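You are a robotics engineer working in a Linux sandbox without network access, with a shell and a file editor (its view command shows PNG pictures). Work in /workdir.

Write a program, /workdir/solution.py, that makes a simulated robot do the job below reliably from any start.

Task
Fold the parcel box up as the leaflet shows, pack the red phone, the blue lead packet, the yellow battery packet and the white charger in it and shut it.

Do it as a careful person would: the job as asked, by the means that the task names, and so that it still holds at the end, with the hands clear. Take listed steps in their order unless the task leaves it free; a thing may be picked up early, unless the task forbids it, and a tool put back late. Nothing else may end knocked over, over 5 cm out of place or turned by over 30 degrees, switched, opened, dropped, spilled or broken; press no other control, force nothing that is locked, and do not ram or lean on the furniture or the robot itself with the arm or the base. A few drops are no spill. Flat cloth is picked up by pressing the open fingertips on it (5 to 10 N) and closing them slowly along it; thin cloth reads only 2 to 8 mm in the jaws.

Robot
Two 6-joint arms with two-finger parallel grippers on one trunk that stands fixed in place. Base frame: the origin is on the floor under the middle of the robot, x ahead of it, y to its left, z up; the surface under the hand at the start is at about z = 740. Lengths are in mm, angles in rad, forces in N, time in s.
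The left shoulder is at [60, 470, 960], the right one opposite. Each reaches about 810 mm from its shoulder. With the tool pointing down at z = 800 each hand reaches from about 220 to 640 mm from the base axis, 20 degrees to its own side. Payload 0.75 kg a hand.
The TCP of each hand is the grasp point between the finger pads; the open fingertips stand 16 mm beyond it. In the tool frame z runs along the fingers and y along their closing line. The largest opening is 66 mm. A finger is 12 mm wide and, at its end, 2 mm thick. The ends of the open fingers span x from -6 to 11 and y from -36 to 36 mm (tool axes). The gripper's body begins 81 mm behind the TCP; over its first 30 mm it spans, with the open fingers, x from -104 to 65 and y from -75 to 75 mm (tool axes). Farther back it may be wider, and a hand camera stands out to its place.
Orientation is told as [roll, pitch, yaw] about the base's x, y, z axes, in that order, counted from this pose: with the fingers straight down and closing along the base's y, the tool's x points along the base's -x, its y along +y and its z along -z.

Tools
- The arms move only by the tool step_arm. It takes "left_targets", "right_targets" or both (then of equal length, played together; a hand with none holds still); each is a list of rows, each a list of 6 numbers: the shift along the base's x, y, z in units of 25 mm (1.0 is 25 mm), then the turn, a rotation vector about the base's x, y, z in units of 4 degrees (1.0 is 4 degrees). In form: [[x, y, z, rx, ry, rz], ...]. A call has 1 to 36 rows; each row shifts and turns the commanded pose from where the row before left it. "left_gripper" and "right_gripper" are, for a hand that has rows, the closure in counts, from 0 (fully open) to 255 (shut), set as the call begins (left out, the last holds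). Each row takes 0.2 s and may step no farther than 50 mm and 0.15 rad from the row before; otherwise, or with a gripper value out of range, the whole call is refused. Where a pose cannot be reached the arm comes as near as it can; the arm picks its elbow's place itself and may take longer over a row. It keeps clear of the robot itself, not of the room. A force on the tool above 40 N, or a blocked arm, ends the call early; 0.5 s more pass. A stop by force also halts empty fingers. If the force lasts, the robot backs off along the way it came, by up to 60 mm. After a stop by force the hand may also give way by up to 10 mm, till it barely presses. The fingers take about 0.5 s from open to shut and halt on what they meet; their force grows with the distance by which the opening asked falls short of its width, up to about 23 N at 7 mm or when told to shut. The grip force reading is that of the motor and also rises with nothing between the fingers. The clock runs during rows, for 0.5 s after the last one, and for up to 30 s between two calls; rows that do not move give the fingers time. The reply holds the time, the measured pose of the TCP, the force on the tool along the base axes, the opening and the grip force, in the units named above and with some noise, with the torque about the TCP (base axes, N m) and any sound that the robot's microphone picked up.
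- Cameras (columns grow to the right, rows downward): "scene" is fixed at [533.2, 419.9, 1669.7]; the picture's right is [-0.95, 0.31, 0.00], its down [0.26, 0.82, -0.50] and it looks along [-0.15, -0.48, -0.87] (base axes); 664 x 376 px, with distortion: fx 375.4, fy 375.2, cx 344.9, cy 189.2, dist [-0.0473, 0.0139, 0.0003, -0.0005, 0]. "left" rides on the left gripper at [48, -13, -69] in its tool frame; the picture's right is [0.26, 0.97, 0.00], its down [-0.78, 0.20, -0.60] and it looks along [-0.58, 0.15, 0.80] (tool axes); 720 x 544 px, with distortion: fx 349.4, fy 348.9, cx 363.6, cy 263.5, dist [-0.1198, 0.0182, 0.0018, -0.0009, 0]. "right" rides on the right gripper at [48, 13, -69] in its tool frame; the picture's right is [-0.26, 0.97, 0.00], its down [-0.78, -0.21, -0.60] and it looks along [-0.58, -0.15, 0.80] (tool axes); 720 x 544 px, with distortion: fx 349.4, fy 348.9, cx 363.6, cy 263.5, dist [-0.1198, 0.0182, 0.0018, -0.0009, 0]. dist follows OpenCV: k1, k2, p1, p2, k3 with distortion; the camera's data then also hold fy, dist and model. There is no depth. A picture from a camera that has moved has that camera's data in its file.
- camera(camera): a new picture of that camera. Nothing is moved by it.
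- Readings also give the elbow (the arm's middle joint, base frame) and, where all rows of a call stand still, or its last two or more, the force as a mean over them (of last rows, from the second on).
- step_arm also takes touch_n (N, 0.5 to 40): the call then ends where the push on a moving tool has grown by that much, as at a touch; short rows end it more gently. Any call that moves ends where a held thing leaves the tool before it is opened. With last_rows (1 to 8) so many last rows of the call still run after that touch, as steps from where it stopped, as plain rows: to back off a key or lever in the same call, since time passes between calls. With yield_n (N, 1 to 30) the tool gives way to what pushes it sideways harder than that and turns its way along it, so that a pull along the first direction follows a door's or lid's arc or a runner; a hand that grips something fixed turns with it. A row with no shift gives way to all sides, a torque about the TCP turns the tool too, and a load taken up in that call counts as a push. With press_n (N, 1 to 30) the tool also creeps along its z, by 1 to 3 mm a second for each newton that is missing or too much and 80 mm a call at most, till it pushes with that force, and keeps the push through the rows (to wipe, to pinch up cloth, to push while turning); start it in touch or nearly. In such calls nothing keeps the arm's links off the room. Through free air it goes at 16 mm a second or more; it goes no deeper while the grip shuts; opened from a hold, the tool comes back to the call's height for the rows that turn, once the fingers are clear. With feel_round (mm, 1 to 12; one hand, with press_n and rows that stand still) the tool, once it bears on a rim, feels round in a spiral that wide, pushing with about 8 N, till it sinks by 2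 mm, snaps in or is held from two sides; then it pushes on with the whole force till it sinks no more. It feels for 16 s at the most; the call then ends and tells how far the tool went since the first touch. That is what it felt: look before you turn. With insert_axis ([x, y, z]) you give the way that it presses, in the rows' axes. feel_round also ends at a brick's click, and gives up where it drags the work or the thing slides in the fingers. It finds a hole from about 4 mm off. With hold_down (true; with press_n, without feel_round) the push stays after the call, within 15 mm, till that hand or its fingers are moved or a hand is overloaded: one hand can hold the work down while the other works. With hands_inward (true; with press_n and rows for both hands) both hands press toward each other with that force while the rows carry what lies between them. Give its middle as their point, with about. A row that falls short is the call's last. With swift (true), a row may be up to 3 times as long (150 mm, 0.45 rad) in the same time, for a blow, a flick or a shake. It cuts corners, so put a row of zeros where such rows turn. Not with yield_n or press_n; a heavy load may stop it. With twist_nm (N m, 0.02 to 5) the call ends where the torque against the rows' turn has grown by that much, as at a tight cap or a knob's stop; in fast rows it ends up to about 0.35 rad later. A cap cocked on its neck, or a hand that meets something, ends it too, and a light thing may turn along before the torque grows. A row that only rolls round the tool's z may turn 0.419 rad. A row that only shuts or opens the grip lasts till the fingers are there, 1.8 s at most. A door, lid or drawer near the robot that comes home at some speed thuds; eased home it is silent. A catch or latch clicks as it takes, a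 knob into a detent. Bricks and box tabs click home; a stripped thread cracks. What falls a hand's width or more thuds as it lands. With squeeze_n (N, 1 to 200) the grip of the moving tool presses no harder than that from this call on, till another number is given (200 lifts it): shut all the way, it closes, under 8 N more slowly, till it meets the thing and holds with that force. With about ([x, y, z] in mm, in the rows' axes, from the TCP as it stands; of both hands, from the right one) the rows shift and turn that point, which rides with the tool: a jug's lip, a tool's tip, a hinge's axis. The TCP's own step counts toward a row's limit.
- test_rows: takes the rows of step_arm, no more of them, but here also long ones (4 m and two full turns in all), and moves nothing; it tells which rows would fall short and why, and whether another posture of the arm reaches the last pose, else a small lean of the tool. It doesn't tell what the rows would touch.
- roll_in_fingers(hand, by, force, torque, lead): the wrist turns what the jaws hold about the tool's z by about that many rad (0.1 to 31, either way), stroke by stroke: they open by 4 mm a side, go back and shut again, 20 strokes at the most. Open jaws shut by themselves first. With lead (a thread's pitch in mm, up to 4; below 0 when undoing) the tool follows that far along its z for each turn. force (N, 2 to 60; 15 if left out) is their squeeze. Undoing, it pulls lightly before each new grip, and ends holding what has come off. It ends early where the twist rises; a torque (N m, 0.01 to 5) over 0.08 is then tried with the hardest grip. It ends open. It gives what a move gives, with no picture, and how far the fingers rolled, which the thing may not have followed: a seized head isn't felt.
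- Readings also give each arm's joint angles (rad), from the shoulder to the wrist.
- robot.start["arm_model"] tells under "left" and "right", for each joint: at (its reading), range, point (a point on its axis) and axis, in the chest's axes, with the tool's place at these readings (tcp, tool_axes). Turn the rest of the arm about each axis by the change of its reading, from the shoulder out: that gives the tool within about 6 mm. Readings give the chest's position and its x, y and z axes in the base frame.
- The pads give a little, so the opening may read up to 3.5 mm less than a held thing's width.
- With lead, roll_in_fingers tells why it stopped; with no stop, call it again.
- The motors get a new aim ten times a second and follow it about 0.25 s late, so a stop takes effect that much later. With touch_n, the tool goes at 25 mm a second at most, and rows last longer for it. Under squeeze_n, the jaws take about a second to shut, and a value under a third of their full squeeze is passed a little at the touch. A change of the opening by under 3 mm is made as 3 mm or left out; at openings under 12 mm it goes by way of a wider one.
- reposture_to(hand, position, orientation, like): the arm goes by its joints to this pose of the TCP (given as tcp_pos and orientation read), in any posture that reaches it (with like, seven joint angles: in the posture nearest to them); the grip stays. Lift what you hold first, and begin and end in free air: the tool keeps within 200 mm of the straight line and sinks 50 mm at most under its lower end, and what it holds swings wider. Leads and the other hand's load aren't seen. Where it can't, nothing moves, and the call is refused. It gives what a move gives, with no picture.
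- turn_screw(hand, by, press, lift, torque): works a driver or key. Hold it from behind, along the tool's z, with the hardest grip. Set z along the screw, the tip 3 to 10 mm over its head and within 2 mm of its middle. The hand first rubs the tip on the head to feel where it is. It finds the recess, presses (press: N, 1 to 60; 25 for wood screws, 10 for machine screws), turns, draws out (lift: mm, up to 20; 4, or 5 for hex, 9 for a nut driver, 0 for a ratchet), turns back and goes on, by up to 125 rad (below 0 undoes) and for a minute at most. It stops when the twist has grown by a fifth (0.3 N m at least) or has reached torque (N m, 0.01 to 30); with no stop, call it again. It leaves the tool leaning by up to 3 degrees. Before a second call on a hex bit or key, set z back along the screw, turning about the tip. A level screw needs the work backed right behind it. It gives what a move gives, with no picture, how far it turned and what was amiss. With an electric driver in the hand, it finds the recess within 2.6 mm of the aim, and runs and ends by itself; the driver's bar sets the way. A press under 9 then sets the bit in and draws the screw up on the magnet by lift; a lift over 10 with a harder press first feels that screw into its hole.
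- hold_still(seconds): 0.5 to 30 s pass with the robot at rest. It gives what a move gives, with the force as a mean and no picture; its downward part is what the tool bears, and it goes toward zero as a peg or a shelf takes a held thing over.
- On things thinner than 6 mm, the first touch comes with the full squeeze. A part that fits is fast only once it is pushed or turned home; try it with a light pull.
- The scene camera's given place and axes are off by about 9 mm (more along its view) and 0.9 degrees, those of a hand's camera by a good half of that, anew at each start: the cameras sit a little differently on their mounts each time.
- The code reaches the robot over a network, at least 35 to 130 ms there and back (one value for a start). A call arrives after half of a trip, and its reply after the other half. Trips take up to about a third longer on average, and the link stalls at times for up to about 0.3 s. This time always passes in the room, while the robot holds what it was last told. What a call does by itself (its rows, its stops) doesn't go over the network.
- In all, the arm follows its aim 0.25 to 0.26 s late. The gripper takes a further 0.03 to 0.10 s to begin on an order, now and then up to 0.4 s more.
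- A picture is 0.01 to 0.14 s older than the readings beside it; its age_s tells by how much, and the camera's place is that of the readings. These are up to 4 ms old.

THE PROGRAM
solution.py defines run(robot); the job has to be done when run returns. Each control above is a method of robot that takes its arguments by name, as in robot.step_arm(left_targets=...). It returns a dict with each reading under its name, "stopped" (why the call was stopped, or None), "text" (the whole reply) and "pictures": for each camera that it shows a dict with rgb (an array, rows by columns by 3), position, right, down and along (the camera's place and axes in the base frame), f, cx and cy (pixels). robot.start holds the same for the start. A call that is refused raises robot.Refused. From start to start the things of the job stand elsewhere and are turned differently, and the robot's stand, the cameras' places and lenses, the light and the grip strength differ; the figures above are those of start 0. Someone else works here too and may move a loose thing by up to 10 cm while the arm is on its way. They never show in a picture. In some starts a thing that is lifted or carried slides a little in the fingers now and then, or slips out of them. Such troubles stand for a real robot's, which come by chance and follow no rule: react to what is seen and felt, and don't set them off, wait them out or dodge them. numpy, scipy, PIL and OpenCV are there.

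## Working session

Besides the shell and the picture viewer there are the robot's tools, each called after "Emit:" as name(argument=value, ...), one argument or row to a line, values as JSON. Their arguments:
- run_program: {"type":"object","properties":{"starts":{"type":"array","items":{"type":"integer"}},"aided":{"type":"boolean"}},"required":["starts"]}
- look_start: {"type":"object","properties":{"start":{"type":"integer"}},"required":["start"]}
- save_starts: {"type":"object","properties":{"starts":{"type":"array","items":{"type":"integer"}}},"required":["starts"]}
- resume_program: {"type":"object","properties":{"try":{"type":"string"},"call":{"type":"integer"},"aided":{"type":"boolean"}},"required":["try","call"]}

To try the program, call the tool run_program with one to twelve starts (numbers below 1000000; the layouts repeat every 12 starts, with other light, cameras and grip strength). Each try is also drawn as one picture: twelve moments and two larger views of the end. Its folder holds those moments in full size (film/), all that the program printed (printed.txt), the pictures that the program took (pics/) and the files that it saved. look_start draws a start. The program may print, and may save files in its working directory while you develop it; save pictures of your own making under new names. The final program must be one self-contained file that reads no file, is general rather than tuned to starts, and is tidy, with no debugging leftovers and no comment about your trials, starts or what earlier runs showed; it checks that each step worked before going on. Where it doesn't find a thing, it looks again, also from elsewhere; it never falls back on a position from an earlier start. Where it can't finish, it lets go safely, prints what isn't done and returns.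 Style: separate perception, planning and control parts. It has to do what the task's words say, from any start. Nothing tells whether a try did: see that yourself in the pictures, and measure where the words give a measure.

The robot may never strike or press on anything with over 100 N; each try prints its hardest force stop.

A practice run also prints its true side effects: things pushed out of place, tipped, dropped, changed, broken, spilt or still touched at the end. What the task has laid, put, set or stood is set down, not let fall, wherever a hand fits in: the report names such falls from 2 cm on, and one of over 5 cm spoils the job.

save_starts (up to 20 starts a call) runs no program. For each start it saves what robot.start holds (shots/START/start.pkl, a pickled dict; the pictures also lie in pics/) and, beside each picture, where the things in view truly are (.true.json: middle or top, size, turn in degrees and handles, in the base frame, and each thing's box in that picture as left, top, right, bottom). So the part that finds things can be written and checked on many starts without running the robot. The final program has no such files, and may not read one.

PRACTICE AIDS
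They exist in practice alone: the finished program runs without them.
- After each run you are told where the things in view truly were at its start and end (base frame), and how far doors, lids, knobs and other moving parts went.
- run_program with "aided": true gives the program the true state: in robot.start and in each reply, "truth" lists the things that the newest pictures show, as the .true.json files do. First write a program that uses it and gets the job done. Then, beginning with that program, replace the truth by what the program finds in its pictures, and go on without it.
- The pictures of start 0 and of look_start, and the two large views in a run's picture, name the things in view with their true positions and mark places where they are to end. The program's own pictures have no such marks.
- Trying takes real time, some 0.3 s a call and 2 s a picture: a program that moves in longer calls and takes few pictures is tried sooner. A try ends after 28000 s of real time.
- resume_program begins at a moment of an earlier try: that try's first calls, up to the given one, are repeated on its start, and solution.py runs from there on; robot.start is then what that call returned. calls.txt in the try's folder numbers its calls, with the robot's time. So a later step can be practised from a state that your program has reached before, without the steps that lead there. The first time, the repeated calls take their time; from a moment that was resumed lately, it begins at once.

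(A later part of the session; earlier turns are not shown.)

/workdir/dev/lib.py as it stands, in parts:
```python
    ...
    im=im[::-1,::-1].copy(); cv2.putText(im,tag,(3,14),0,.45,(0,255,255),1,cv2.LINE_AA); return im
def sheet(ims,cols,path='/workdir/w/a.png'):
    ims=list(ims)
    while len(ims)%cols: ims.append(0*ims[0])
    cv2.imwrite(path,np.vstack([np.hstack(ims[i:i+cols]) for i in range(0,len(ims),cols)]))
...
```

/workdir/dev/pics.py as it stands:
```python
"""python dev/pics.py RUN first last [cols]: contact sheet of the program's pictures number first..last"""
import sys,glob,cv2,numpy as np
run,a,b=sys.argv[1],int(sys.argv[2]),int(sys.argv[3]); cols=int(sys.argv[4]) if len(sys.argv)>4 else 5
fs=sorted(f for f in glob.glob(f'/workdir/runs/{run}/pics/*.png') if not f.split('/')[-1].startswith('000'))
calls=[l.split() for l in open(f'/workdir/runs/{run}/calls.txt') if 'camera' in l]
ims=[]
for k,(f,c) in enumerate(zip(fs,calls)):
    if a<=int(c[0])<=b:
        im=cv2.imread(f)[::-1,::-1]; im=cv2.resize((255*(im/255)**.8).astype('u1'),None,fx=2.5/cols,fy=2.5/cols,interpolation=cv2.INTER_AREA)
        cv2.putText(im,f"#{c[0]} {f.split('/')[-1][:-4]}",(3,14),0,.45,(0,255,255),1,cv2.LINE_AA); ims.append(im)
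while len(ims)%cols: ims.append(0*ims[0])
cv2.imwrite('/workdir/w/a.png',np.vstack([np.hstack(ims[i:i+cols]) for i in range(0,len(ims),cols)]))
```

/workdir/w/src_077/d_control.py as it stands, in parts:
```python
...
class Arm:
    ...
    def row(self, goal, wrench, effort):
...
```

Emit:
run_program(
  starts=[60,61,62,63,64,65,66,67,68,69,70,71],
)

```text
start 60: the program ran to its end; ended at 1424 s after 588 calls; force stops 0; side effects: none; picture: runs/078_start60/film.png
truly, at the start (base frame, mm): parcel box middle [303.0, -151.0, 741.0], turned 115.0 degrees; red phone middle [639.0, 120.0, 748.0], turned 115.0 degrees; parcel box inside top [302.0, -152.0, 743.0], turned 115.0 degrees; blue lead packet middle [553.0, 205.0, 750.0], turned 30.0 degrees; yellow battery packet middle [612.0, -126.0, 748.0], turned -28.0 degrees; white charger middle [531.0, 45.0, 752.0], turned -153.0 degrees; parcel box front wall middle [402.0, -105.0, 741.0], turned to -0.0 degrees (shut 90.0, open 0.0); parcel box wall top middle [430.0, -92.0, 741.0], turned to -0.0 degrees (shut 90.0, open 0.0); parcel box right side middle [249.0, -35.0, 741.0], turned to 0.0 degrees (shut 90.0, open 0.0); parcel box right front ear middle [346.0, 11.0, 741.0], turned to -0.0 degrees (shut 90.0, open 0.0); parcel box left side middle [358.0, -268.0, 741.0], turned to 0.0 degrees (shut 90.0, open 0.0); parcel box back wall middle [204.0, -198.0, 741.0], turned to -0.0 degrees (shut 90.0, open 0.0); parcel box inner wall middle [458.0, -79.0, 741.0], turned to -0.0 degrees (shut 90.0, open 0.0); parcel box left front ear middle [455.0, -223.0, 741.0], turned to -0.0 degrees (shut 90.0, open 0.0); parcel box right back ear middle [151.0, -80.0, 741.0], turned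 to 0.0 degrees (shut 90.0, open 0.0); parcel box left back ear middle [261.0, -314.0, 741.0], turned to 0.0 degrees (shut 90.0, open 0.0)
truly, at the end (base frame, mm): parcel box inside top [409.0, 26.0, 743.0], turned 172.0 degrees; box leaflet middle [605.0, -436.0, 873.0], turned -131.0 degrees
truly, parts that move: parcel box front wall turns from 90 (shut) to 0 (open) degrees: -0 at the start, -0.3 to 90.6 on the way, 89.5 at the end; parcel box wall top turns from 90 (shut) to 0 (open) degrees: -0 at the start, -0 to 85.8 on the way, 84.8 at the end; parcel box right side turns from 90 (shut) to 0 (open) degrees: 0 at the start, 0 to 154.7 on the way, 90.5 at the end; parcel box right front ear turns from 90 (shut) to 0 (open) degrees: -0 at the start, -58 to 157.8 on the way, 89.6 at the end; parcel box left side turns from 90 (shut) to 0 (open) degrees: 0 at the start, -0.1 to 158.6 on the way, 89.7 at the end; parcel box back wall turns from 90 (shut) to 0 (open) degrees: -0 at the start, -1 to 90.4 on the way, 87.8 at the end; parcel box inner wall turns from 90 (shut) to 0 (open) degrees: -0 at the start, -4.6 to 154.6 on the way, 94.4 at the end; parcel box left front ear turns from 90 (shut) to 0 (open) degrees: -0 at the start, -69.8 to 156.3 on the way, 89.6 at the end
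The box is packed and shut.

start 61: the program ran to its end; ended at 1131 s after 464 calls; force stops 0; side effects: none; picture: runs/078_start61/film.png
truly, at the start (base frame, mm): parcel box middle [444.0, -54.0, 741.0], turned -171.0 degrees; red phone middle [352.0, 239.0, 748.0], turned -94.0 degrees; parcel box inside top [444.0, -55.0, 743.0], turned -171.0 degrees; blue lead packet middle [389.0, 373.0, 750.0], turned 129.0 degrees; yellow battery packet middle [508.0, 243.0, 748.0], turned 152.0 degrees; white charger middle [536.0, 360.0, 752.0], turned 126.0 degrees; parcel box inner wall middle [416.0, 115.0, 741.0], turned to -0.0 degrees (shut 90.0, open 0.0); parcel box right front ear middle [299.0, 32.0, 741.0], turned to -0.0 degrees (shut 90.0, open 0.0); parcel box right side middle [316.0, -75.0, 741.0], turned to 0.0 degrees (shut 90.0, open 0.0); parcel box wall top middle [421.0, 85.0, 741.0], turned to -0.0 degrees (shut 90.0, open 0.0); parcel box front wall middle [426.0, 54.0, 741.0], turned to -0.0 degrees (shut 90.0, open 0.0); parcel box right back ear middle [334.0, -181.0, 741.0], turned to 0.0 degrees (shut 90.0, open 0.0); parcel box left front ear middle [554.0, 74.0, 741.0], turned to -0.0 degrees (shut 90.0, open 0.0); parcel box back wall middle [462.0, -161.0, 741.0], turned to -0.0 degrees (shut 90.0, open 0.0); parcel box right lid wing middle [362.0, -287.0, 741.0], turned to 0.0 degrees (shut 90.0, open 0.0); parcel box left side middle [571.0, -33.0, 741.0], turned to 0.0 degrees (shut 90.0, open 0.0)
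truly, at the end (base frame, mm): parcel box middle [388.0, 71.0, 741.0], turned 175.0 degrees; parcel box inside top [388.0, 69.0, 743.0], turned 175.0 degrees; parcel box wall top middle [395.0, 149.0, 797.0], turned to 83.2 degrees (shut 90.0, open 0.0)
truly, parts that move: parcel box inner wall turns from 90 (shut) to 0 (open) degrees: -0 at the start, -2.9 to 154.6 on the way, 96 at the end; parcel box right front ear turns from 90 (shut) to 0 (open) degrees: -0 at the start, -41.1 to 156.1 on the way, 89.6 at the end; parcel box right side turns from 90 (shut) to 0 (open) degrees: 0 at the start, 0 to 150 on the way, 89.2 at the end; parcel box wall top turns from 90 (shut) to 0 (open) degrees: -0 at the start, -0.1 to 84.1 on the way, 83.2 at the end; parcel box front wall turns from 90 (shut) to 0 (open) degrees: -0 at the start, -0.2 to 90.6 on the way, 89.5 at the end; parcel box right back ear turns from 90 (shut) to 0 (open) degrees: 0 at the start, -41 to 157.9 on the way, 89.9 at the end; parcel box left front ear turns from 90 (shut) to 0 (open) degrees: -0 at the start, -67 to 154.6 on the way, 89.6 at the end; parcel box back wall turns from 90 (shut) to 0 (open) degrees: -0 at the start, -0.7 to 90.5 on the way, 87.9 at the end
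The box is packed and shut.

start 62: the program ran to its end; ended at 1351 s after 549 calls; force stops 2, the hardest at 40 N; side effects: none; picture: runs/078_start62/film.png
truly, at the start (base frame, mm): parcel box middle [350.0, -34.0, 741.0], turned 162.0 degrees; red phone middle [313.0, 240.0, 748.0], turned -107.0 degrees; parcel box inside top [350.0, -36.0, 743.0], turned 162.0 degrees; blue lead packet middle [403.0, 370.0, 750.0], turned -160.0 degrees; yellow battery packet middle [568.0, 298.0, 748.0], turned 94.0 degrees; white charger middle [436.0, 222.0, 752.0], turned -42.0 degrees; parcel box right side middle [227.0, 5.0, 741.0], turned to -0.0 degrees (shut 90.0, open 0.0); parcel box back wall middle [317.0, -138.0, 741.0], turned to -0.0 degrees (shut 90.0, open 0.0); parcel box inner wall middle [401.0, 128.0, 741.0], turned to -0.0 degrees (shut 90.0, open 0.0); parcel box right back ear middle [195.0, -98.0, 741.0], turned to 0.0 degrees (shut 90.0, open 0.0); parcel box front wall middle [383.0, 70.0, 741.0], turned to -0.0 degrees (shut 90.0, open 0.0); parcel box right front ear middle [259.0, 107.0, 741.0], turned to -0.0 degrees (shut 90.0, open 0.0); parcel box wall top middle [392.0, 99.0, 741.0], turned to -0.0 degrees (shut 90.0, open 0.0); parcel box left side middle [473.0, -73.0, 741.0], turned to 0.0 degrees (shut 90.0, open 0.0); parcel box lid middle [286.0, -238.0, 741.0], turned to -0.0 degrees (shut 90.0, open 0.0); parcel box left back ear middle [441.0, -176.0, 741.0], turned to 0.0 degrees (shut 90.0, open 0.0)
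truly, at the end (base frame, mm): parcel box middle [394.0, 78.0, 741.0], turned 176.0 degrees; parcel box inside top [394.0, 76.0, 743.0], turned 176.0 degrees; parcel box wall top middle [399.0, 156.0, 797.0], turned to 83.9 degrees (shut 90.0, open 0.0)
truly, parts that move: parcel box right side turns from 90 (shut) to 0 (open) degrees: -0 at the start, -0 to 154.1 on the way, 90.2 at the end; parcel box back wall turns from 90 (shut) to 0 (open) degrees: -0 at the start, -0.5 to 90.5 on the way, 87.9 at the end; parcel box inner wall turns from 90 (shut) to 0 (open) degrees: -0 at the start, -3.7 to 154.6 on the way, 95.3 at the end; parcel box right back ear turns from 90 (shut) to 0 (open) degrees: 0 at the start, -55.9 to 157.2 on the way, 89.5 at the end; parcel box front wall turns from 90 (shut) to 0 (open) degrees: -0 at the start, -0.2 to 90.6 on the way, 89.5 at the end; parcel box right front ear turns from 90 (shut) to 0 (open) degrees: -0 at the start, -55.9 to 156.6 on the way, 89.6 at the end; parcel box wall top turns from 90 (shut) to 0 (open) degrees: -0 at the start, -0.1 to 85 on the way, 83.9 at the end; parcel box left side turns from 90 (shut) to 0 (open) degrees: 0 at the start, 0 to 158.4 on the way, 89.7 at the end
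Trying again: stopped in row 2 (right hand): the force on the tool passed its limit at 40 N.
Trying again: stopped in row 2 (left hand): the force on the tool passed its limit at 40 N.
Trying again: the fingers missed the yellow battery packet.
Trying again: the yellow battery packet has been moved.
The box is packed and shut.

start 63: the program ran to its end; ended at 1175 s after 494 calls; force stops 0; side effects: none; picture: runs/078_start63/film.png
truly, at the start (base frame, mm): parcel box middle [401.0, -126.0, 741.0], turned -155.0 degrees; red phone middle [287.0, 128.0, 748.0], turned -112.0 degrees; parcel box inside top [402.0, -128.0, 743.0], turned -155.0 degrees; blue lead packet middle [357.0, 233.0, 750.0], turned -67.0 degrees; yellow battery packet middle [460.0, 168.0, 748.0], turned -28.0 degrees; white charger middle [515.0, 287.0, 752.0], turned -12.0 degrees; parcel box back wall middle [448.0, -225.0, 741.0], turned to -0.0 degrees (shut 90.0, open 0.0); parcel box front wall middle [354.0, -27.0, 741.0], turned to -0.0 degrees (shut 90.0, open 0.0); parcel box right side middle [284.0, -181.0, 741.0], turned to 0.0 degrees (shut 90.0, open 0.0); parcel box left side middle [518.0, -71.0, 741.0], turned to 0.0 degrees (shut 90.0, open 0.0); parcel box wall top middle [341.0, 1.0, 741.0], turned to -0.0 degrees (shut 90.0, open 0.0); parcel box right back ear middle [330.0, -278.0, 741.0], turned to 0.0 degrees (shut 90.0, open 0.0); parcel box right front ear middle [239.0, -84.0, 741.0], turned to -0.0 degrees (shut 90.0, open 0.0); parcel box left back ear middle [564.0, -168.0, 741.0], turned to 0.0 degrees (shut 90.0, open 0.0); parcel box left front ear middle [472.0, 26.0, 741.0], turned to -0.0 degrees (shut 90.0, open 0.0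); parcel box inner wall middle [328.0, 28.0, 741.0], turned to -0.0 degrees (shut 90.0, open 0.0)
truly, at the end (base frame, mm): parcel box middle [423.0, 77.0, 741.0], turned 175.0 degrees; parcel box inside top [423.0, 75.0, 743.0], turned 175.0 degrees; parcel box wall top middle [430.0, 155.0, 797.0], turned to 81.4 degrees (shut 90.0, open 0.0)
truly, parts that move: parcel box back wall turns from 90 (shut) to 0 (open) degrees: -0 at the start, -1.1 to 90.5 on the way, 87.9 at the end; parcel box front wall turns from 90 (shut) to 0 (open) degrees: -0 at the start, -0.2 to 90.6 on the way, 89.6 at the end; parcel box right side turns from 90 (shut) to 0 (open) degrees: 0 at the start, 0 to 149.8 on the way, 88.8 at the end; parcel box left side turns from 90 (shut) to 0 (open) degrees: 0 at the start, 0 to 156.8 on the way, 89.7 at the end; parcel box wall top turns from 90 (shut) to 0 (open) degrees: -0 at the start, -0.1 to 82.1 on the way, 81.4 at the end; parcel box right back ear turns from 90 (shut) to 0 (open) degrees: 0 at the start, -40.4 to 156.4 on the way, 89.5 at the end; parcel box right front ear turns from 90 (shut) to 0 (open) degrees: -0 at the start, -40.4 to 155.9 on the way, 89.6 at the end; parcel box left back ear turns from 90 (shut) to 0 (open) degrees: 0 at the start, -65.6 to 155.8 on the way, 89.5 at the end
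Trying again: stopped in row 8 (left hand): the held thing left the tool.
Trying again: the fingers missed the yellow battery packet.
Trying again: the yellow battery packet has been moved.
The box is packed and shut.

start 64: the program ran to its end; ended at 1202 s after 482 calls; force stops 1, the hardest at 40 N; side effects: none; picture: runs/078_start64/film.png
truly, at the start (base frame, mm): parcel box middle [411.0, -31.0, 741.0], turned 153.0 degrees; red phone middle [316.0, 262.0, 748.0], turned -175.0 degrees; parcel box inside top [410.0, -33.0, 743.0], turned 153.0 degrees; blue lead packet middle [455.0, 350.0, 750.0], turned -151.0 degrees; yellow battery packet middle [593.0, 163.0, 748.0], turned -94.0 degrees; white charger middle [544.0, 335.0, 752.0], turned 88.0 degrees; parcel box right side middle [296.0, 27.0, 741.0], turned to 0.0 degrees (shut 90.0, open 0.0); parcel box back wall middle [362.0, -128.0, 741.0], turned to -0.0 degrees (shut 90.0, open 0.0); parcel box right back ear middle [247.0, -69.0, 741.0], turned to 0.0 degrees (shut 90.0, open 0.0); parcel box front wall middle [460.0, 66.0, 741.0], turned to -0.0 degrees (shut 90.0, open 0.0); parcel box right front ear middle [345.0, 123.0, 741.0], turned to -0.0 degrees (shut 90.0, open 0.0); parcel box wall top middle [474.0, 94.0, 741.0], turned to -0.0 degrees (shut 90.0, open 0.0); parcel box inner wall middle [488.0, 121.0, 741.0], turned to -0.0 degrees (shut 90.0, open 0.0); parcel box left side middle [526.0, -89.0, 741.0], turned to 0.0 degrees (shut 90.0, open 0.0); parcel box lid middle [315.0, -221.0, 741.0], turned to -0.0 degrees (shut 90.0, open 0.0); parcel box right lid wing middle [208.0, -171.0, 741.0], turned to 0.0 degrees (shut 90.0, open 0.0)
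truly, at the end (base frame, mm): parcel box middle [400.0, 56.0, 741.0], turned 171.0 degrees; parcel box inside top [400.0, 55.0, 743.0], turned 171.0 degrees; parcel box wall top middle [412.0, 134.0, 797.0], turned to 80.7 degrees (shut 90.0, open 0.0)
truly, parts that move: parcel box right side turns from 90 (shut) to 0 (open) degrees: 0 at the start, 0 to 151.9 on the way, 89.6 at the end; parcel box back wall turns from 90 (shut) to 0 (open) degrees: -0 at the start, -1 to 90.5 on the way, 87.9 at the end; parcel box right back ear turns from 90 (shut) to 0 (open) degrees: 0 at the start, -48.3 to 156.1 on the way, 90 at the end; parcel box front wall turns from 90 (shut) to 0 (open) degrees: -0 at the start, -0.2 to 90.6 on the way, 89.6 at the end; parcel box right front ear turns from 90 (shut) to 0 (open) degrees: -0 at the start, -48.4 to 154.6 on the way, 89.6 at the end; parcel box wall top turns from 90 (shut) to 0 (open) degrees: -0 at the start, -0.2 to 81.7 on the way, 80.7 at the end; parcel box inner wall turns from 90 (shut) to 0 (open) degrees: -0 at the start, -4.4 to 154.6 on the way, 98.4 at the end; parcel box left side turns from 90 (shut) to 0 (open) degrees: 0 at the start, 0 to 157.1 on the way, 89.7 at the end
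Trying again: the fingers missed the white charger.
Trying again: the white charger has been moved.
The box is packed and shut.

start 65: the program ran to its end; ended at 1154 s after 474 calls; force stops 0; side effects: none; picture: runs/078_start65/film.png
truly, at the start (base frame, mm): parcel box middle [348.0, -112.0, 741.0], turned -169.0 degrees; red phone middle [316.0, 163.0, 748.0], turned -101.0 degrees; parcel box inside top [348.0, -114.0, 743.0], turned -169.0 degrees; blue lead packet middle [278.0, 288.0, 750.0], turned 45.0 degrees; yellow battery packet middle [455.0, 115.0, 748.0], turned 37.0 degrees; white charger middle [397.0, 389.0, 752.0], turned -83.0 degrees; parcel box front wall middle [327.0, -5.0, 741.0], turned to -0.0 degrees (shut 90.0, open 0.0); parcel box wall top middle [321.0, 25.0, 741.0], turned to -0.0 degrees (shut 90.0, open 0.0); parcel box right side middle [221.0, -137.0, 741.0], turned to 0.0 degrees (shut 90.0, open 0.0); parcel box back wall middle [368.0, -220.0, 741.0], turned to -0.0 degrees (shut 90.0, open 0.0); parcel box left side middle [475.0, -88.0, 741.0], turned to 0.0 degrees (shut 90.0, open 0.0); parcel box inner wall middle [316.0, 55.0, 741.0], turned to -0.0 degrees (shut 90.0, open 0.0); parcel box right front ear middle [201.0, -31.0, 741.0], turned to -0.0 degrees (shut 90.0, open 0.0); parcel box left front ear middle [454.0, 18.0, 741.0], turned to -0.0 degrees (shut 90.0, open 0.0); parcel box right back ear middle [241.0, -242.0, 741.0], turned to 0.0 degrees (shut 90.0, open 0.0); parcel box left back ear middle [495.0, -194.0, 741.0], turned to 0.0 degrees (shut 90.0, open 0.0)
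truly, at the end (base frame, mm): parcel box middle [385.0, 51.0, 741.0], turned -175.0 degrees; parcel box inside top [385.0, 50.0, 743.0], turned -175.0 degrees; parcel box wall top middle [379.0, 130.0, 797.0], turned to 84.2 degrees (shut 90.0, open 0.0)
truly, parts that move: parcel box front wall turns from 90 (shut) to 0 (open) degrees: -0 at the start, -0.2 to 90.6 on the way, 89.5 at the end; parcel box wall top turns from 90 (shut) to 0 (open) degrees: -0 at the start, -0.2 to 85 on the way, 84.2 at the end; parcel box right side turns from 90 (shut) to 0 (open) degrees: 0 at the start, 0 to 147.9 on the way, 88.9 at the end; parcel box back wall turns from 90 (shut) to 0 (open) degrees: -0 at the start, -0.7 to 90.5 on the way, 87.9 at the end; parcel box left side turns from 90 (shut) to 0 (open) degrees: 0 at the start, 0 to 157 on the way, 89.7 at the end; parcel box inner wall turns from 90 (shut) to 0 (open) degrees: -0 at the start, -3.6 to 154.6 on the way, 95 at the end; parcel box right front ear turns from 90 (shut) to 0 (open) degrees: -0 at the start, -32.2 to 156.1 on the way, 89.6 at the end; parcel box left front ear turns from 90 (shut) to 0 (open) degrees: -0 at the start, -65.1 to 155.9 on the way, 89.6 at the end
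Trying again: stopped in row 1 (left hand): the held thing left the tool.
The box is packed and shut.

start 66: the program ran to its end; ended at 1156 s after 462 calls; force stops 0; side effects: none; picture: runs/078_start66/film.png
truly, at the start (base frame, mm): parcel box middle [346.0, -170.0, 741.0], turned -177.0 degrees; red phone middle [323.0, 136.0, 748.0], turned -68.0 degrees; parcel box inside top [346.0, -172.0, 743.0], turned -177.0 degrees; blue lead packet middle [306.0, 265.0, 750.0], turned 157.0 degrees; yellow battery packet middle [513.0, 137.0, 748.0], turned -102.0 degrees; white charger middle [433.0, 358.0, 752.0], turned -176.0 degrees; parcel box front wall middle [341.0, -61.0, 741.0], turned to -0.0 degrees (shut 90.0, open 0.0); parcel box right front ear middle [212.0, -69.0, 741.0], turned to -0.0 degrees (shut 90.0, open 0.0); parcel box wall top middle [339.0, -30.0, 741.0], turned to -0.0 degrees (shut 90.0, open 0.0); parcel box inner wall middle [338.0, 0.0, 741.0], turned to -0.0 degrees (shut 90.0, open 0.0); parcel box right side middle [217.0, -177.0, 741.0], turned to 0.0 degrees (shut 90.0, open 0.0); parcel box left front ear middle [470.0, -57.0, 741.0], turned to -0.0 degrees (shut 90.0, open 0.0); parcel box left side middle [475.0, -164.0, 741.0], turned to 0.0 degrees (shut 90.0, open 0.0); parcel box back wall middle [351.0, -280.0, 741.0], turned to -0.0 degrees (shut 90.0, open 0.0); parcel box right back ear middle [223.0, -284.0, 741.0], turned to 0.0 degrees (shut 90.0, open 0.0); parcel box left back ear middle [480.0, -272.0, 741.0], turned to 0.0 degrees (shut 90.0, open 0.0)
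truly, at the end (base frame, mm): parcel box middle [403.0, 72.0, 741.0], turned -179.0 degrees; parcel box wall top middle [401.0, 150.0, 797.0], turned to 83.4 degrees (shut 90.0, open 0.0)
truly, parts that move: parcel box front wall turns from 90 (shut) to 0 (open) degrees: -0 at the start, -0.2 to 90.6 on the way, 89.5 at the end; parcel box right front ear turns from 90 (shut) to 0 (open) degrees: -0 at the start, -51.7 to 157.6 on the way, 89.6 at the end; parcel box wall top turns from 90 (shut) to 0 (open) degrees: -0 at the start, -0 to 85.3 on the way, 83.4 at the end; parcel box inner wall turns from 90 (shut) to 0 (open) degrees: -0 at the start, -6.3 to 154.6 on the way, 95.8 at the end; parcel box right side turns from 90 (shut) to 0 (open) degrees: 0 at the start, 0 to 152.9 on the way, 90 at the end; parcel box left front ear turns from 90 (shut) to 0 (open) degrees: -0 at the start, -66.5 to 155.3 on the way, 89.6 at the end; parcel box left side turns from 90 (shut) to 0 (open) degrees: 0 at the start, 0 to 157.9 on the way, 89.7 at the end; parcel box back wall turns from 90 (shut) to 0 (open) degrees: -0 at the start, -1 to 90.5 on the way, 87.9 at the end
The box is packed and shut.

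start 67: the program ran to its end; ended at 1150 s after 456 calls; force stops 0; side effects: none; picture: runs/078_start67/film.png
truly, at the start (base frame, mm): parcel box middle [374.0, -12.0, 741.0], turned -173.0 degrees; red phone middle [289.0, 370.0, 748.0], turned -99.0 degrees; parcel box inside top [375.0, -14.0, 743.0], turned -173.0 degrees; blue lead packet middle [414.0, 263.0, 750.0], turned 144.0 degrees; yellow battery packet middle [570.0, 366.0, 748.0], turned 21.0 degrees; white charger middle [302.0, 276.0, 752.0], turned 53.0 degrees; parcel box front wall middle [361.0, 96.0, 741.0], turned to -0.0 degrees (shut 90.0, open 0.0); parcel box right side middle [246.0, -28.0, 741.0], turned to 0.0 degrees (shut 90.0, open 0.0); parcel box wall top middle [358.0, 127.0, 741.0], turned to -0.0 degrees (shut 90.0, open 0.0); parcel box back wall middle [388.0, -121.0, 741.0], turned to -0.0 degrees (shut 90.0, open 0.0); parcel box right front ear middle [233.0, 79.0, 741.0], turned to -0.0 degrees (shut 90.0, open 0.0); parcel box inner wall middle [354.0, 157.0, 741.0], turned to -0.0 degrees (shut 90.0, open 0.0); parcel box left side middle [503.0, 3.0, 741.0], turned to 0.0 degrees (shut 90.0, open 0.0); parcel box right back ear middle [259.0, -135.0, 741.0], turned to 0.0 degrees (shut 90.0, open 0.0); parcel box left front ear middle [490.0, 110.0, 741.0], turned to -0.0 degrees (shut 90.0, open 0.0); parcel box left back ear middle [515.0, -104.0, 741.0], turned to 0.0 degrees (shut 90.0, open 0.0)
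truly, at the end (base frame, mm): parcel box middle [403.0, 55.0, 741.0], turned 173.0 degrees; parcel box inside top [403.0, 54.0, 743.0], turned 173.0 degrees; parcel box wall top middle [412.0, 133.0, 797.0], turned to 84.4 degrees (shut 90.0, open 0.0)
truly, parts that move: parcel box front wall turns from 90 (shut) to 0 (open) degrees: -0 at the start, -0.2 to 90.5 on the way, 89.5 at the end; parcel box right side turns from 90 (shut) to 0 (open) degrees: 0 at the start, 0 to 151.1 on the way, 89.4 at the end; parcel box wall top turns from 90 (shut) to 0 (open) degrees: -0 at the start, -0.1 to 85.3 on the way, 84.4 at the end; parcel box back wall turns from 90 (shut) to 0 (open) degrees: -0 at the start, -0.8 to 90.5 on the way, 87.9 at the end; parcel box right front ear turns from 90 (shut) to 0 (open) degrees: -0 at the start, -45.7 to 156.4 on the way, 89.6 at the end; parcel box inner wall turns from 90 (shut) to 0 (open) degrees: -0 at the start, -5.5 to 154.6 on the way, 94.9 at the end; parcel box left side turns from 90 (shut) to 0 (open) degrees: 0 at the start, 0 to 158.2 on the way, 89.7 at the end; parcel box right back ear turns from 90 (shut) to 0 (open) degrees: 0 at the start, -45.7 to 156.7 on the way, 89.7 at the end
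The box is packed and shut.

start 68: the program ran to its end; ended at 1271 s after 521 calls; force stops 1, the hardest at 40 N; side effects: none; picture: runs/078_start68/film.png
truly, at the start (base frame, mm): parcel box middle [379.0, -165.0, 741.0], turned 166.0 degrees; red phone middle [420.0, 102.0, 748.0], turned -102.0 degrees; parcel box inside top [379.0, -167.0, 743.0], turned 166.0 degrees; blue lead packet middle [426.0, 278.0, 750.0], turned 21.0 degrees; yellow battery packet middle [565.0, 122.0, 748.0], turned -43.0 degrees; white charger middle [275.0, 238.0, 752.0], turned -142.0 degrees; parcel box front wall middle [405.0, -59.0, 741.0], turned to -0.0 degrees (shut 90.0, open 0.0); parcel box wall top middle [412.0, -29.0, 741.0], turned to -0.0 degrees (shut 90.0, open 0.0); parcel box right front ear middle [279.0, -30.0, 741.0], turned to -0.0 degrees (shut 90.0, open 0.0); parcel box inner wall middle [419.0, 1.0, 741.0], turned to -0.0 degrees (shut 90.0, open 0.0); parcel box right side middle [254.0, -135.0, 741.0], turned to 0.0 degrees (shut 90.0, open 0.0); parcel box left front ear middle [530.0, -91.0, 741.0], turned to -0.0 degrees (shut 90.0, open 0.0); parcel box left side middle [505.0, -195.0, 741.0], turned to 0.0 degrees (shut 90.0, open 0.0); parcel box back wall middle [354.0, -271.0, 741.0], turned to -0.0 degrees (shut 90.0, open 0.0); parcel box right back ear middle [229.0, -239.0, 741.0], turned to 0.0 degrees (shut 90.0, open 0.0); parcel box left back ear middle [480.0, -300.0, 741.0], turned to 0.0 degrees (shut 90.0, open 0.0)
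truly, at the end (base frame, mm): parcel box inside top [395.0, 52.0, 743.0], turned 175.0 degrees; parcel box wall top middle [401.0, 132.0, 797.0], turned to 83.1 degrees (shut 90.0, open 0.0)
truly, parts that move: parcel box front wall turns from 90 (shut) to 0 (open) degrees: -0 at the start, -0.2 to 90.5 on the way, 89.5 at the end; parcel box wall top turns from 90 (shut) to 0 (open) degrees: -0 at the start, -0.1 to 84 on the way, 83.1 at the end; parcel box right front ear turns from 90 (shut) to 0 (open) degrees: -0 at the start, -36.4 to 156.9 on the way, 89.6 at the end; parcel box inner wall turns from 90 (shut) to 0 (open) degrees: -0 at the start, -5.6 to 154.6 on the way, 96.1 at the end; parcel box right side turns from 90 (shut) to 0 (open) degrees: 0 at the start, 0 to 148.9 on the way, 88.9 at the end; parcel box left front ear turns from 90 (shut) to 0 (open) degrees: -0 at the start, -67.9 to 154.8 on the way, 89.6 at the end; parcel box left side turns from 90 (shut) to 0 (open) degrees: 0 at the start, 0 to 158.2 on the way, 89.7 at the end; parcel box back wall turns from 90 (shut) to 0 (open) degrees: -0 at the start, -1 to 90.5 on the way, 87.8 at the end
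The box is packed and shut.

start 69: the program ran to its end; ended at 1112 s after 444 calls; force stops 0; side effects: none; picture: runs/078_start69/film.png
truly, at the start (base frame, mm): parcel box middle [432.0, -58.0, 741.0], turned 178.0 degrees; red phone middle [352.0, 243.0, 748.0], turned -120.0 degrees; parcel box inside top [432.0, -60.0, 743.0], turned 178.0 degrees; blue lead packet middle [475.0, 364.0, 750.0], turned 57.0 degrees; yellow battery packet middle [589.0, 261.0, 748.0], turned 152.0 degrees; white charger middle [463.0, 276.0, 752.0], turned 46.0 degrees; parcel box right side middle [303.0, -53.0, 741.0], turned to 0.0 degrees (shut 90.0, open 0.0); parcel box right front ear middle [307.0, 55.0, 741.0], turned to -0.0 degrees (shut 90.0, open 0.0); parcel box right back ear middle [298.0, -160.0, 741.0], turned to 0.0 degrees (shut 90.0, open 0.0); parcel box front wall middle [436.0, 51.0, 741.0], turned to -0.0 degrees (shut 90.0, open 0.0); parcel box inner wall middle [438.0, 112.0, 741.0], turned to -0.0 degrees (shut 90.0, open 0.0); parcel box wall top middle [437.0, 82.0, 741.0], turned to -0.0 degrees (shut 90.0, open 0.0); parcel box back wall middle [427.0, -167.0, 741.0], turned to -0.0 degrees (shut 90.0, open 0.0); parcel box right lid wing middle [305.0, -270.0, 741.0], turned to 0.0 degrees (shut 90.0, open 0.0); parcel box left side middle [561.0, -63.0, 741.0], turned to 0.0 degrees (shut 90.0, open 0.0); parcel box left front ear middle [565.0, 44.0, 741.0], turned to -0.0 degrees (shut 90.0, open 0.0)
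truly, at the end (base frame, mm): parcel box middle [394.0, 66.0, 741.0], turned 178.0 degrees; parcel box inside top [394.0, 64.0, 743.0], turned 178.0 degrees; parcel box wall top middle [397.0, 145.0, 797.0], turned to 81.1 degrees (shut 90.0, open 0.0)
truly, parts that move: parcel box right side turns from 90 (shut) to 0 (open) degrees: 0 at the start, 0 to 156.2 on the way, 90.1 at the end; parcel box right front ear turns from 90 (shut) to 0 (open) degrees: -0 at the start, -62 to 155.5 on the way, 89.6 at the end; parcel box right back ear turns from 90 (shut) to 0 (open) degrees: 0 at the start, -62 to 156.6 on the way, 89.5 at the end; parcel box front wall turns from 90 (shut) to 0 (open) degrees: -0 at the start, -0.2 to 90.6 on the way, 89.6 at the end; parcel box inner wall turns from 90 (shut) to 0 (open) degrees: -0 at the start, -5 to 154.6 on the way, 98.1 at the end; parcel box wall top turns from 90 (shut) to 0 (open) degrees: -0 at the start, -0 to 82 on the way, 81.1 at the end; parcel box back wall turns from 90 (shut) to 0 (open) degrees: -0 at the start, -1.2 to 90.5 on the way, 87.9 at the end; parcel box right lid wing turns from 90 (shut) to 0 (open) degrees: 0 at the start, 0 to 171.4 on the way, 100.2 at the end
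The box is packed and shut.

start 70: the program ran to its end; ended at 1127 s after 469 calls; force stops 0; side effects: none; picture: runs/078_start70/film.png
truly, at the start (base frame, mm): parcel box middle [449.0, -155.0, 741.0], turned -150.0 degrees; red phone middle [376.0, 125.0, 748.0], turned -96.0 degrees; parcel box inside top [450.0, -157.0, 743.0], turned -150.0 degrees; blue lead packet middle [428.0, 242.0, 750.0], turned -59.0 degrees; yellow battery packet middle [541.0, 215.0, 748.0], turned 153.0 degrees; white charger middle [325.0, 251.0, 752.0], turned -58.0 degrees; parcel box right front ear middle [283.0, -126.0, 741.0], turned to -0.0 degrees (shut 90.0, open 0.0); parcel box front wall middle [394.0, -61.0, 741.0], turned to -0.0 degrees (shut 90.0, open 0.0); parcel box wall top middle [379.0, -34.0, 741.0], turned to -0.0 degrees (shut 90.0, open 0.0); parcel box inner wall middle [364.0, -8.0, 741.0], turned to -0.0 degrees (shut 90.0, open 0.0); parcel box right side middle [337.0, -220.0, 741.0], turned to 0.0 degrees (shut 90.0, open 0.0); parcel box left front ear middle [507.0, 2.0, 741.0], turned to -0.0 degrees (shut 90.0, open 0.0); parcel box right back ear middle [391.0, -313.0, 741.0], turned to 0.0 degrees (shut 90.0, open 0.0); parcel box back wall middle [503.0, -250.0, 741.0], turned to -0.0 degrees (shut 90.0, open 0.0); parcel box left side middle [561.0, -91.0, 741.0], turned to 0.0 degrees (shut 90.0, open 0.0); parcel box left back ear middle [614.0, -184.0, 741.0], turned to 0.0 degrees (shut 90.0, open 0.0)
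truly, at the end (base frame, mm): parcel box middle [396.0, 66.0, 741.0], turned -179.0 degrees; parcel box inside top [396.0, 64.0, 743.0], turned -179.0 degrees; parcel box wall top middle [395.0, 144.0, 797.0], turned to 83.6 degrees (shut 90.0, open 0.0)
truly, parts that move: parcel box right front ear turns from 90 (shut) to 0 (open) degrees: -0 at the start, -42.9 to 156.2 on the way, 89.6 at the end; parcel box front wall turns from 90 (shut) to 0 (open) degrees: -0 at the start, -0.2 to 90.6 on the way, 89.5 at the end; parcel box wall top turns from 90 (shut) to 0 (open) degrees: -0 at the start, -0.1 to 84.5 on the way, 83.6 at the end; parcel box inner wall turns from 90 (shut) to 0 (open) degrees: -0 at the start, -5.9 to 154.6 on the way, 95.6 at the end; parcel box right side turns from 90 (shut) to 0 (open) degrees: 0 at the start, 0 to 150.5 on the way, 89.6 at the end; parcel box left front ear turns from 90 (shut) to 0 (open) degrees: -0 at the start, -67.8 to 157.8 on the way, 89.6 at the end; parcel box right back ear turns from 90 (shut) to 0 (open) degrees: 0 at the start, -42.9 to 155.9 on the way, 89.5 at the end; parcel box back wall turns from 90 (shut) to 0 (open) degrees: -0 at the start, -1 to 90.5 on the way, 87.9 at the end
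The box is packed and shut.

start 71: the program ran to its end; ended at 1122 s after 452 calls; force stops 0; side effects: none; picture: runs/078_start71/film.png
truly, at the start (base frame, mm): parcel box middle [430.0, -116.0, 741.0], turned 178.0 degrees; red phone middle [404.0, 221.0, 748.0], turned 88.0 degrees; parcel box inside top [430.0, -118.0, 743.0], turned 178.0 degrees; blue lead packet middle [608.0, 268.0, 750.0], turned 153.0 degrees; yellow battery packet middle [577.0, 161.0, 748.0], turned 170.0 degrees; white charger middle [546.0, 387.0, 752.0], turned -101.0 degrees; parcel box right front ear middle [305.0, -4.0, 741.0], turned to -0.0 degrees (shut 90.0, open 0.0); parcel box right side middle [301.0, -111.0, 741.0], turned to 0.0 degrees (shut 90.0, open 0.0); parcel box front wall middle [434.0, -7.0, 741.0], turned to -0.0 degrees (shut 90.0, open 0.0); parcel box wall top middle [436.0, 24.0, 741.0], turned to -0.0 degrees (shut 90.0, open 0.0); parcel box inner wall middle [437.0, 54.0, 741.0], turned to -0.0 degrees (shut 90.0, open 0.0); parcel box right back ear middle [298.0, -219.0, 741.0], turned to 0.0 degrees (shut 90.0, open 0.0); parcel box back wall middle [427.0, -225.0, 741.0], turned to -0.0 degrees (shut 90.0, open 0.0); parcel box left front ear middle [563.0, -13.0, 741.0], turned to -0.0 degrees (shut 90.0, open 0.0); parcel box left side middle [560.0, -121.0, 741.0], turned to 0.0 degrees (shut 90.0, open 0.0); parcel box right lid wing middle [305.0, -328.0, 741.0], turned to 0.0 degrees (shut 90.0, open 0.0)
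truly, at the end (base frame, mm): parcel box middle [421.0, 66.0, 741.0], turned 176.0 degrees; parcel box inside top [421.0, 65.0, 743.0], turned 176.0 degrees; parcel box wall top middle [427.0, 145.0, 797.0], turned to 80.8 degrees (shut 90.0, open 0.0)
truly, parts that move: parcel box right front ear turns from 90 (shut) to 0 (open) degrees: -0 at the start, -45.8 to 156.9 on the way, 89.6 at the end; parcel box right side turns from 90 (shut) to 0 (open) degrees: 0 at the start, 0 to 151.2 on the way, 89.4 at the end; parcel box front wall turns from 90 (shut) to 0 (open) degrees: -0 at the start, -0.2 to 90.6 on the way, 89.6 at the end; parcel box wall top turns from 90 (shut) to 0 (open) degrees: -0 at the start, -0 to 81.6 on the way, 80.8 at the end; parcel box inner wall turns from 90 (shut) to 0 (open) degrees: -0 at the start, -3.8 to 154.6 on the way, 98.3 at the end; parcel box right back ear turns from 90 (shut) to 0 (open) degrees: 0 at the start, -45.8 to 156.5 on the way, 89.6 at the end; parcel box back wall turns from 90 (shut) to 0 (open) degrees: -0 at the start, -0.9 to 90.5 on the way, 87.9 at the end; parcel box left front ear turns from 90 (shut) to 0 (open) degrees: -0 at the start, -68.2 to 155.6 on the way, 89.6 at the end
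The box is packed and shut.
```

```bash
cd /workdir && cat > dev/ends.py <<'EOF'
"""python dev/ends.py RUN: the packed box and the last picture of each start"""
import sys,glob,cv2,numpy as np
ims=[]
for d in sorted(glob.glob(f'/workdir/runs/{sys.argv[1]}_start*'),key=lambda d:int(d.split('start')[1])):
    fs=sorted(glob.glob(d+'/pics/*.png'),key=lambda f:int(f.split('/')[-1].split('_')[0])); row=[]
    def col(f):
        h,s,v=np.moveaxis(cv2.cvtColor(cv2.imread(f),cv2.COLOR_BGR2HSV).astype(int),2,0)
        return min(((h>95)&(h<120)&(s>130)&(v>60)).sum(),((h>19)&(h<32)&(s>170)&(v>90)).sum())
    late=fs[-32:-4]; c=[col(f) for f in late]; good=[f for f,k in zip(late,c) if k>.2*max(c)]
    for f in [good[-1],fs[-1]]:
        im=cv2.imread(f)[::-1,::-1][-350:,180:600]; im=cv2.resize(im,(252,210),interpolation=cv2.INTER_AREA)
        im=(255*(im/255)**.8).astype('u1'); cv2.putText(im,d.split('start')[1]+' '+f.split('/')[-1][:-4],(3,14),0,.45,(0,255,255),1,cv2.LINE_AA); row.append(im)
    ims.append(np.hstack(row))
while len(ims)%3: ims.append(0*ims[0])
cv2.imwrite('/workdir/w/a.png',np.vstack([np.hstack(ims[i:i+3]) for i in range(0,len(ims),3)]))
EOF
python dev/ends.py 078; grep -n "^def \|^[A-Z_, ]* = " src/c_moves.py | cut -c1-110 | tr '\n' '|' | cut -c1-4000; grep -n "def lock" -A 50 src/c_moves.py
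```

```text
30:CLICK = "click"|31:MIDDLE = (TIP_MIDDLE, 0, 0)|32:SHUT = 0.0|33:SKIN = CARD / 2|36:def aim_at(p, R, point=MIDDLE, force=(0, 0, 0)):|41:def carried(frame, aim):|45:def raised(aim, height):|49:def backed(aim, distance):|53:def tool(azimuth, lean=0, spin=0):|58:def along(radius, angle, behind=0.0):|75:        R = yaw(self.azimuth) @ pitch(-roll) @ tool(90 * self.flip)|80:def flattened(hold):|85:def hold_aim(hold, angles, gap=0.0, force=0.0):|91:def landing(angles, hold):|104:def pinch_up(angles, hinge, plane, length, inset, roll=32):|128:def sweep_over(plane, length, start, end, radius, width=OPEN, roll=-2):|148:def overfold(angles, hinge, plane, length, upright, rest):|159:def fold_side(angles, sx, hold, flip):|170:def fold_ear(angles, sx, sy, hold, lean):|199:def crease_inner_wall(angles, hold, flip):|217:def strip_point(wall, top, inner, radius, behind=0.0):|222:def raise_front_wall(angles, hold, flip):|243:def roll_over(angles, plane):|266:def lock_front_wall(angles, hold, flip, press_roll, press_flip):|319:def lid_point(wall, lid, radius, behind=SKIN):|324:def raise_back_wall(angles, hold, flip):|350:def fold_wing(angles, sx, hold, flip):|358:def fold_flap(angles, hold, flip):|381:LID_CHAIN = ("back wall", "lid", "flap")|384:def flap_point(wall, lid, flap, radius, behind=SKIN):|388:def lift_lid(angles, plane):|406:def scoop_lid(angles, plane):|424:def bring_lid_forward(angles, plane):|448:def on_lid(plane, lid, roll, width=OPEN, force=0):|452:def tuck_flap(angles, plane):|486:def shut_lid(angles, side, flip, back_flip):|524:CARRY, HOVER, PULL_OPENING = 75.0, 85.0, 22.0|527:def grasp_aim(name, grasp, rise=0.0, force=0.0):|533:def pull_aim(name, grasp, rise=0.0, force=0.0):|539:def hover_aim(name, aim):|544:def grasp_opening(name, grasp):|548:def berth_frame(name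):|552:def set_down(name, grasp, frame):|562:def stow(angles, name, take, azimuth):|574:FLIPS = (1, -1)|575:SKEWED = (1, -1, 0.9, -0.9, 1.1, -1.1)|578:def variants(script, *choices):|582:def side_step(sx):|587:def ear_step(sx, sy):|593:def front_steps():|601:def back_step():|606:def lid_steps():|616:FOLDING = [side_step(1), side_step(-1), *(ear_step(sx, sy) for sy in (1, -1) for sx in (1, -1)), *front_st|617:CLOSING = lid_steps()|
266:def lock_front_wall(angles, hold, flip, press_roll, press_flip):
267-    """Pinches the double wall, and presses its tabs home with the other hand.
268-
269-    Meanwhile the pinch is eased, so that it slides down and draws the inner wall along. Till the tabs click, this is
270-    done again with more force and from a new pinch."""
271-    side, helper = OTHER[hold.side], hold.side
272-    plane = Plane(side, (-12, FRONT_Y), -90, flip)
273-
274-    def on_top(height, force=0, behind=0):
275-        return Plane(helper, (88, FRONT_Y + 4.5 + behind), 180, press_flip).aim((0, 60 + height), press_roll, 0, (0, -force))
276-
277-    if angles["front wall"] < 80 or angles["wall top"] + angles["inner wall"] < 130:
278-        yield hold
279-        yield from roll_over(angles, plane)
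280-    else:
281-        yield Approach(side, plane.aim((-3.3, 115), 0, 0), 50)
282-        yield Move(side, [plane.aim((-6, 22), 0, 0)], pace=10, free=True)
283-    yield Move(side, [plane.aim((SKIN, 20), 0, 5, (-2, 0))], SHUT, wait=1.4)
284-    pinch = plane.aim((-1, 22), 0, 4, (0, -8))
285-    yield Move(side, [pinch], wait=0.4)
286-    yield Expect({"front wall": (90, 90, 90), "wall top": (58, 58, 58), "inner wall": (-45, 121, 123)})
287-    yield Approach(helper, on_top(30, behind=45), OPEN)
288-    for force in (24, 27, 29, 30) if angles["inner wall"] > 100 else ():
289-        yield Expect({"inner wall": (121, 121, 121)})
290-        yield Move(helper, [on_top(14), on_top(8)], SHUT, free=True)
291-        if force > 24:
292-            yield Move(side, [plane.aim((SKIN, 30), 0, 7, (-2, 0))], 14, wait=0.8)
293-        yield Move(helper, [on_top(0), on_top(-1, 12)], pace=4)
294-        if force > 24:
295-            yield Move(side, [plane.aim((SKIN, 30), 0, 5, (-2, 0))], SHUT, wait=1)
296-        yield Move(helper, [on_top(-2, force)], pace=4, wait=0.4)
297-        for squeeze in (12, 7, 3):
298-            if angles["wall top"] < 80:
299-                yield Move(side, [pinch], SHUT, squeeze, wait=0.8)
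300-                yield Expect({"wall top": (84, 84, 84), "inner wall": (95, 95, 95)}, CLICK)
301-        if angles["wall top"] > 80:
302-            yield Move(helper, [on_top(-3, force)], pace=4, wait=0.4)
303-            yield Move(side, [plane.aim((-3.3, 22), 0, 0)], 30, wait=0.4)
304-        else:
305-            yield Move(side, [pinch], SHUT, wait=0.8)
306-        yield Move(helper, [on_top(-3), on_top(16), on_top(30, behind=45)], pace=12, free=True)
307-        if angles["wall top"] > 80:
308-            yield Leave(helper)
309-            yield Move(side, [plane.aim((-3.3, 115), 0, 0)], pace=15, free=True)
310-            yield Expect({"front wall": (30, 90, 94)})
311-            break
312-    else:
313-        yield from landing(angles, hold)
314-        yield Move(side, [plane.aim(point, 0, 0) for point in ((10, 30), (25, 70), (25, 150))], OPEN, pace=10, free=True)
315-        yield Expect({"front wall": (30, 51, 94), "wall top": (10, 38, 60), "inner wall": (25, 64, 125)})
316-    yield Look(side, ["front wall", "wall top", "inner wall"])
```

View /workdir/w/a.png

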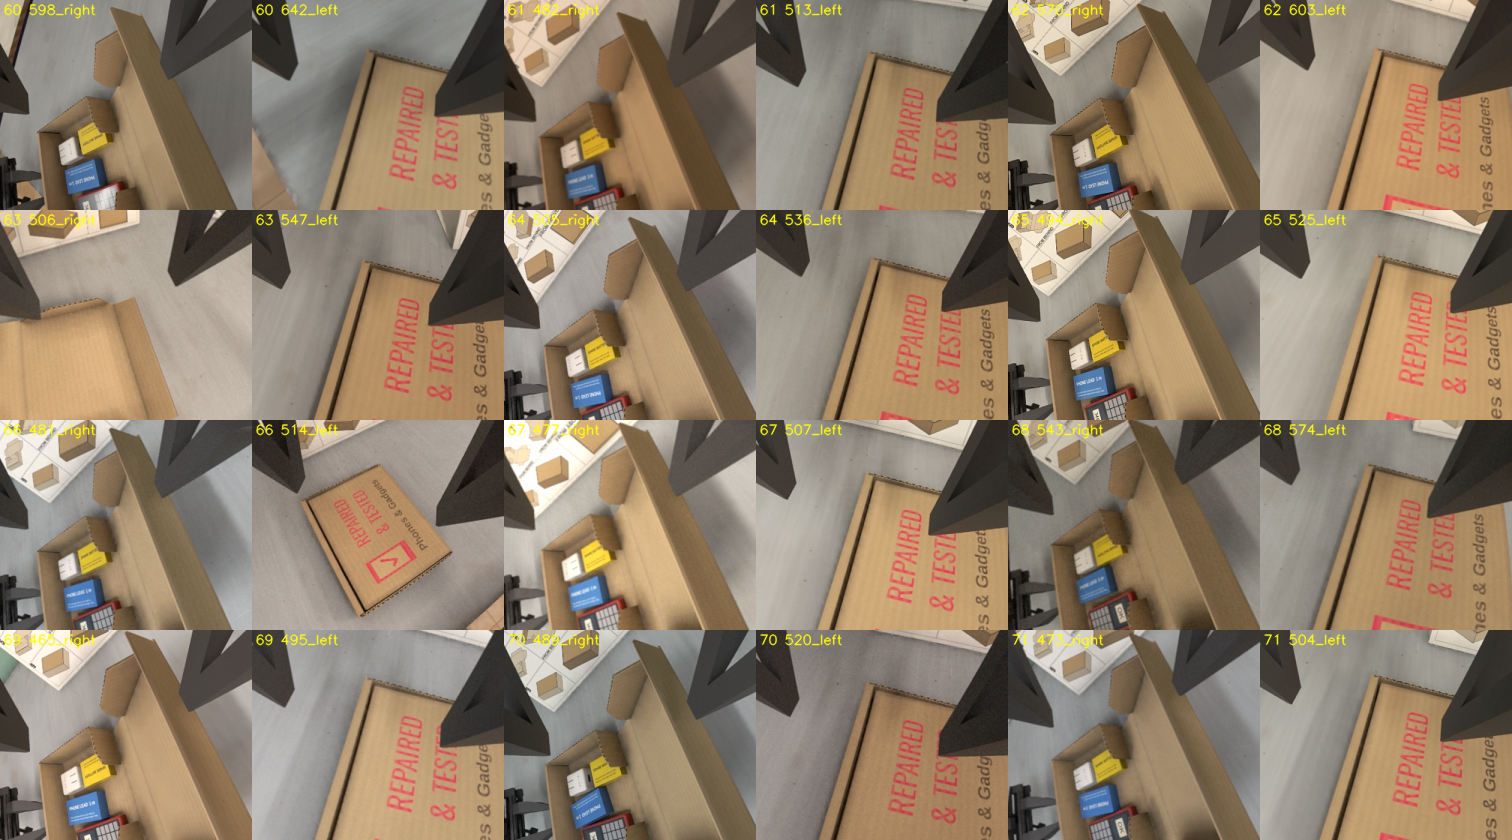

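```bash
cd /workdir && n=$(grep -c . runs/078_start63/calls.txt); python dev/pics.py 078_start63 $((n-100)) $((n-40)) 7; for s in 36 37 38; do grep -n -i "click" runs/075_start$s/texts.txt | cut -c1-60 | head -3; done; cat dev/lg.py; grep -n "TASK\|task" runs/075_start36/log.txt | head -20
```

```text
304:#304 step_arm {'left_targets': ([3.0, -2.0, -0.0, -0.0, 
227:#227 step_arm {'left_targets': ([-1.0, -0.0, 4.0, -0.0, 
297:#297 step_arm {'left_targets': ([0.0, -0.0, 0.0, -0.0, -
"""compact log: lg.py RUN_startS [from [to]] [-t] (t: without tip lines)"""
import sys,re
a=[x for x in sys.argv[2:] if x!='-t']; lo=int(a[0]) if a else 0; hi=int(a[1]) if len(a)>1 else 9999; n=0
for l in open(f'/workdir/runs/{sys.argv[1]}/log.txt'):
    m=re.search(r'#(\d+)',l); n=int(m.group(1)) if m else n
    if not lo<=n<=hi or l.startswith('  ') or '-t' in sys.argv and re.match(r'#\d+   ',l): continue
    l=re.sub(r' (rs|ls|rbe|lbe|rfe|lfe|fw)=(8[6-9]|9[0-4])(\((8[5-9]|9[0-5])\))?(?= |$)| wt=8[56](\(8\d\))?| iw=9[34](\(9\d\))?(?= |$)','',l.rstrip())
    l=re.sub(r'array|(?<=\d)\.(?=[ \],])| ff\[0\. 0\. 0\.\]|; the comm.*|\(the read.*','',l).replace('-0 ','0 ').replace('-0]','0]'); l=re.sub(r'\[ +','[',re.sub(' +',' ',l)); print(l[:170])
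```

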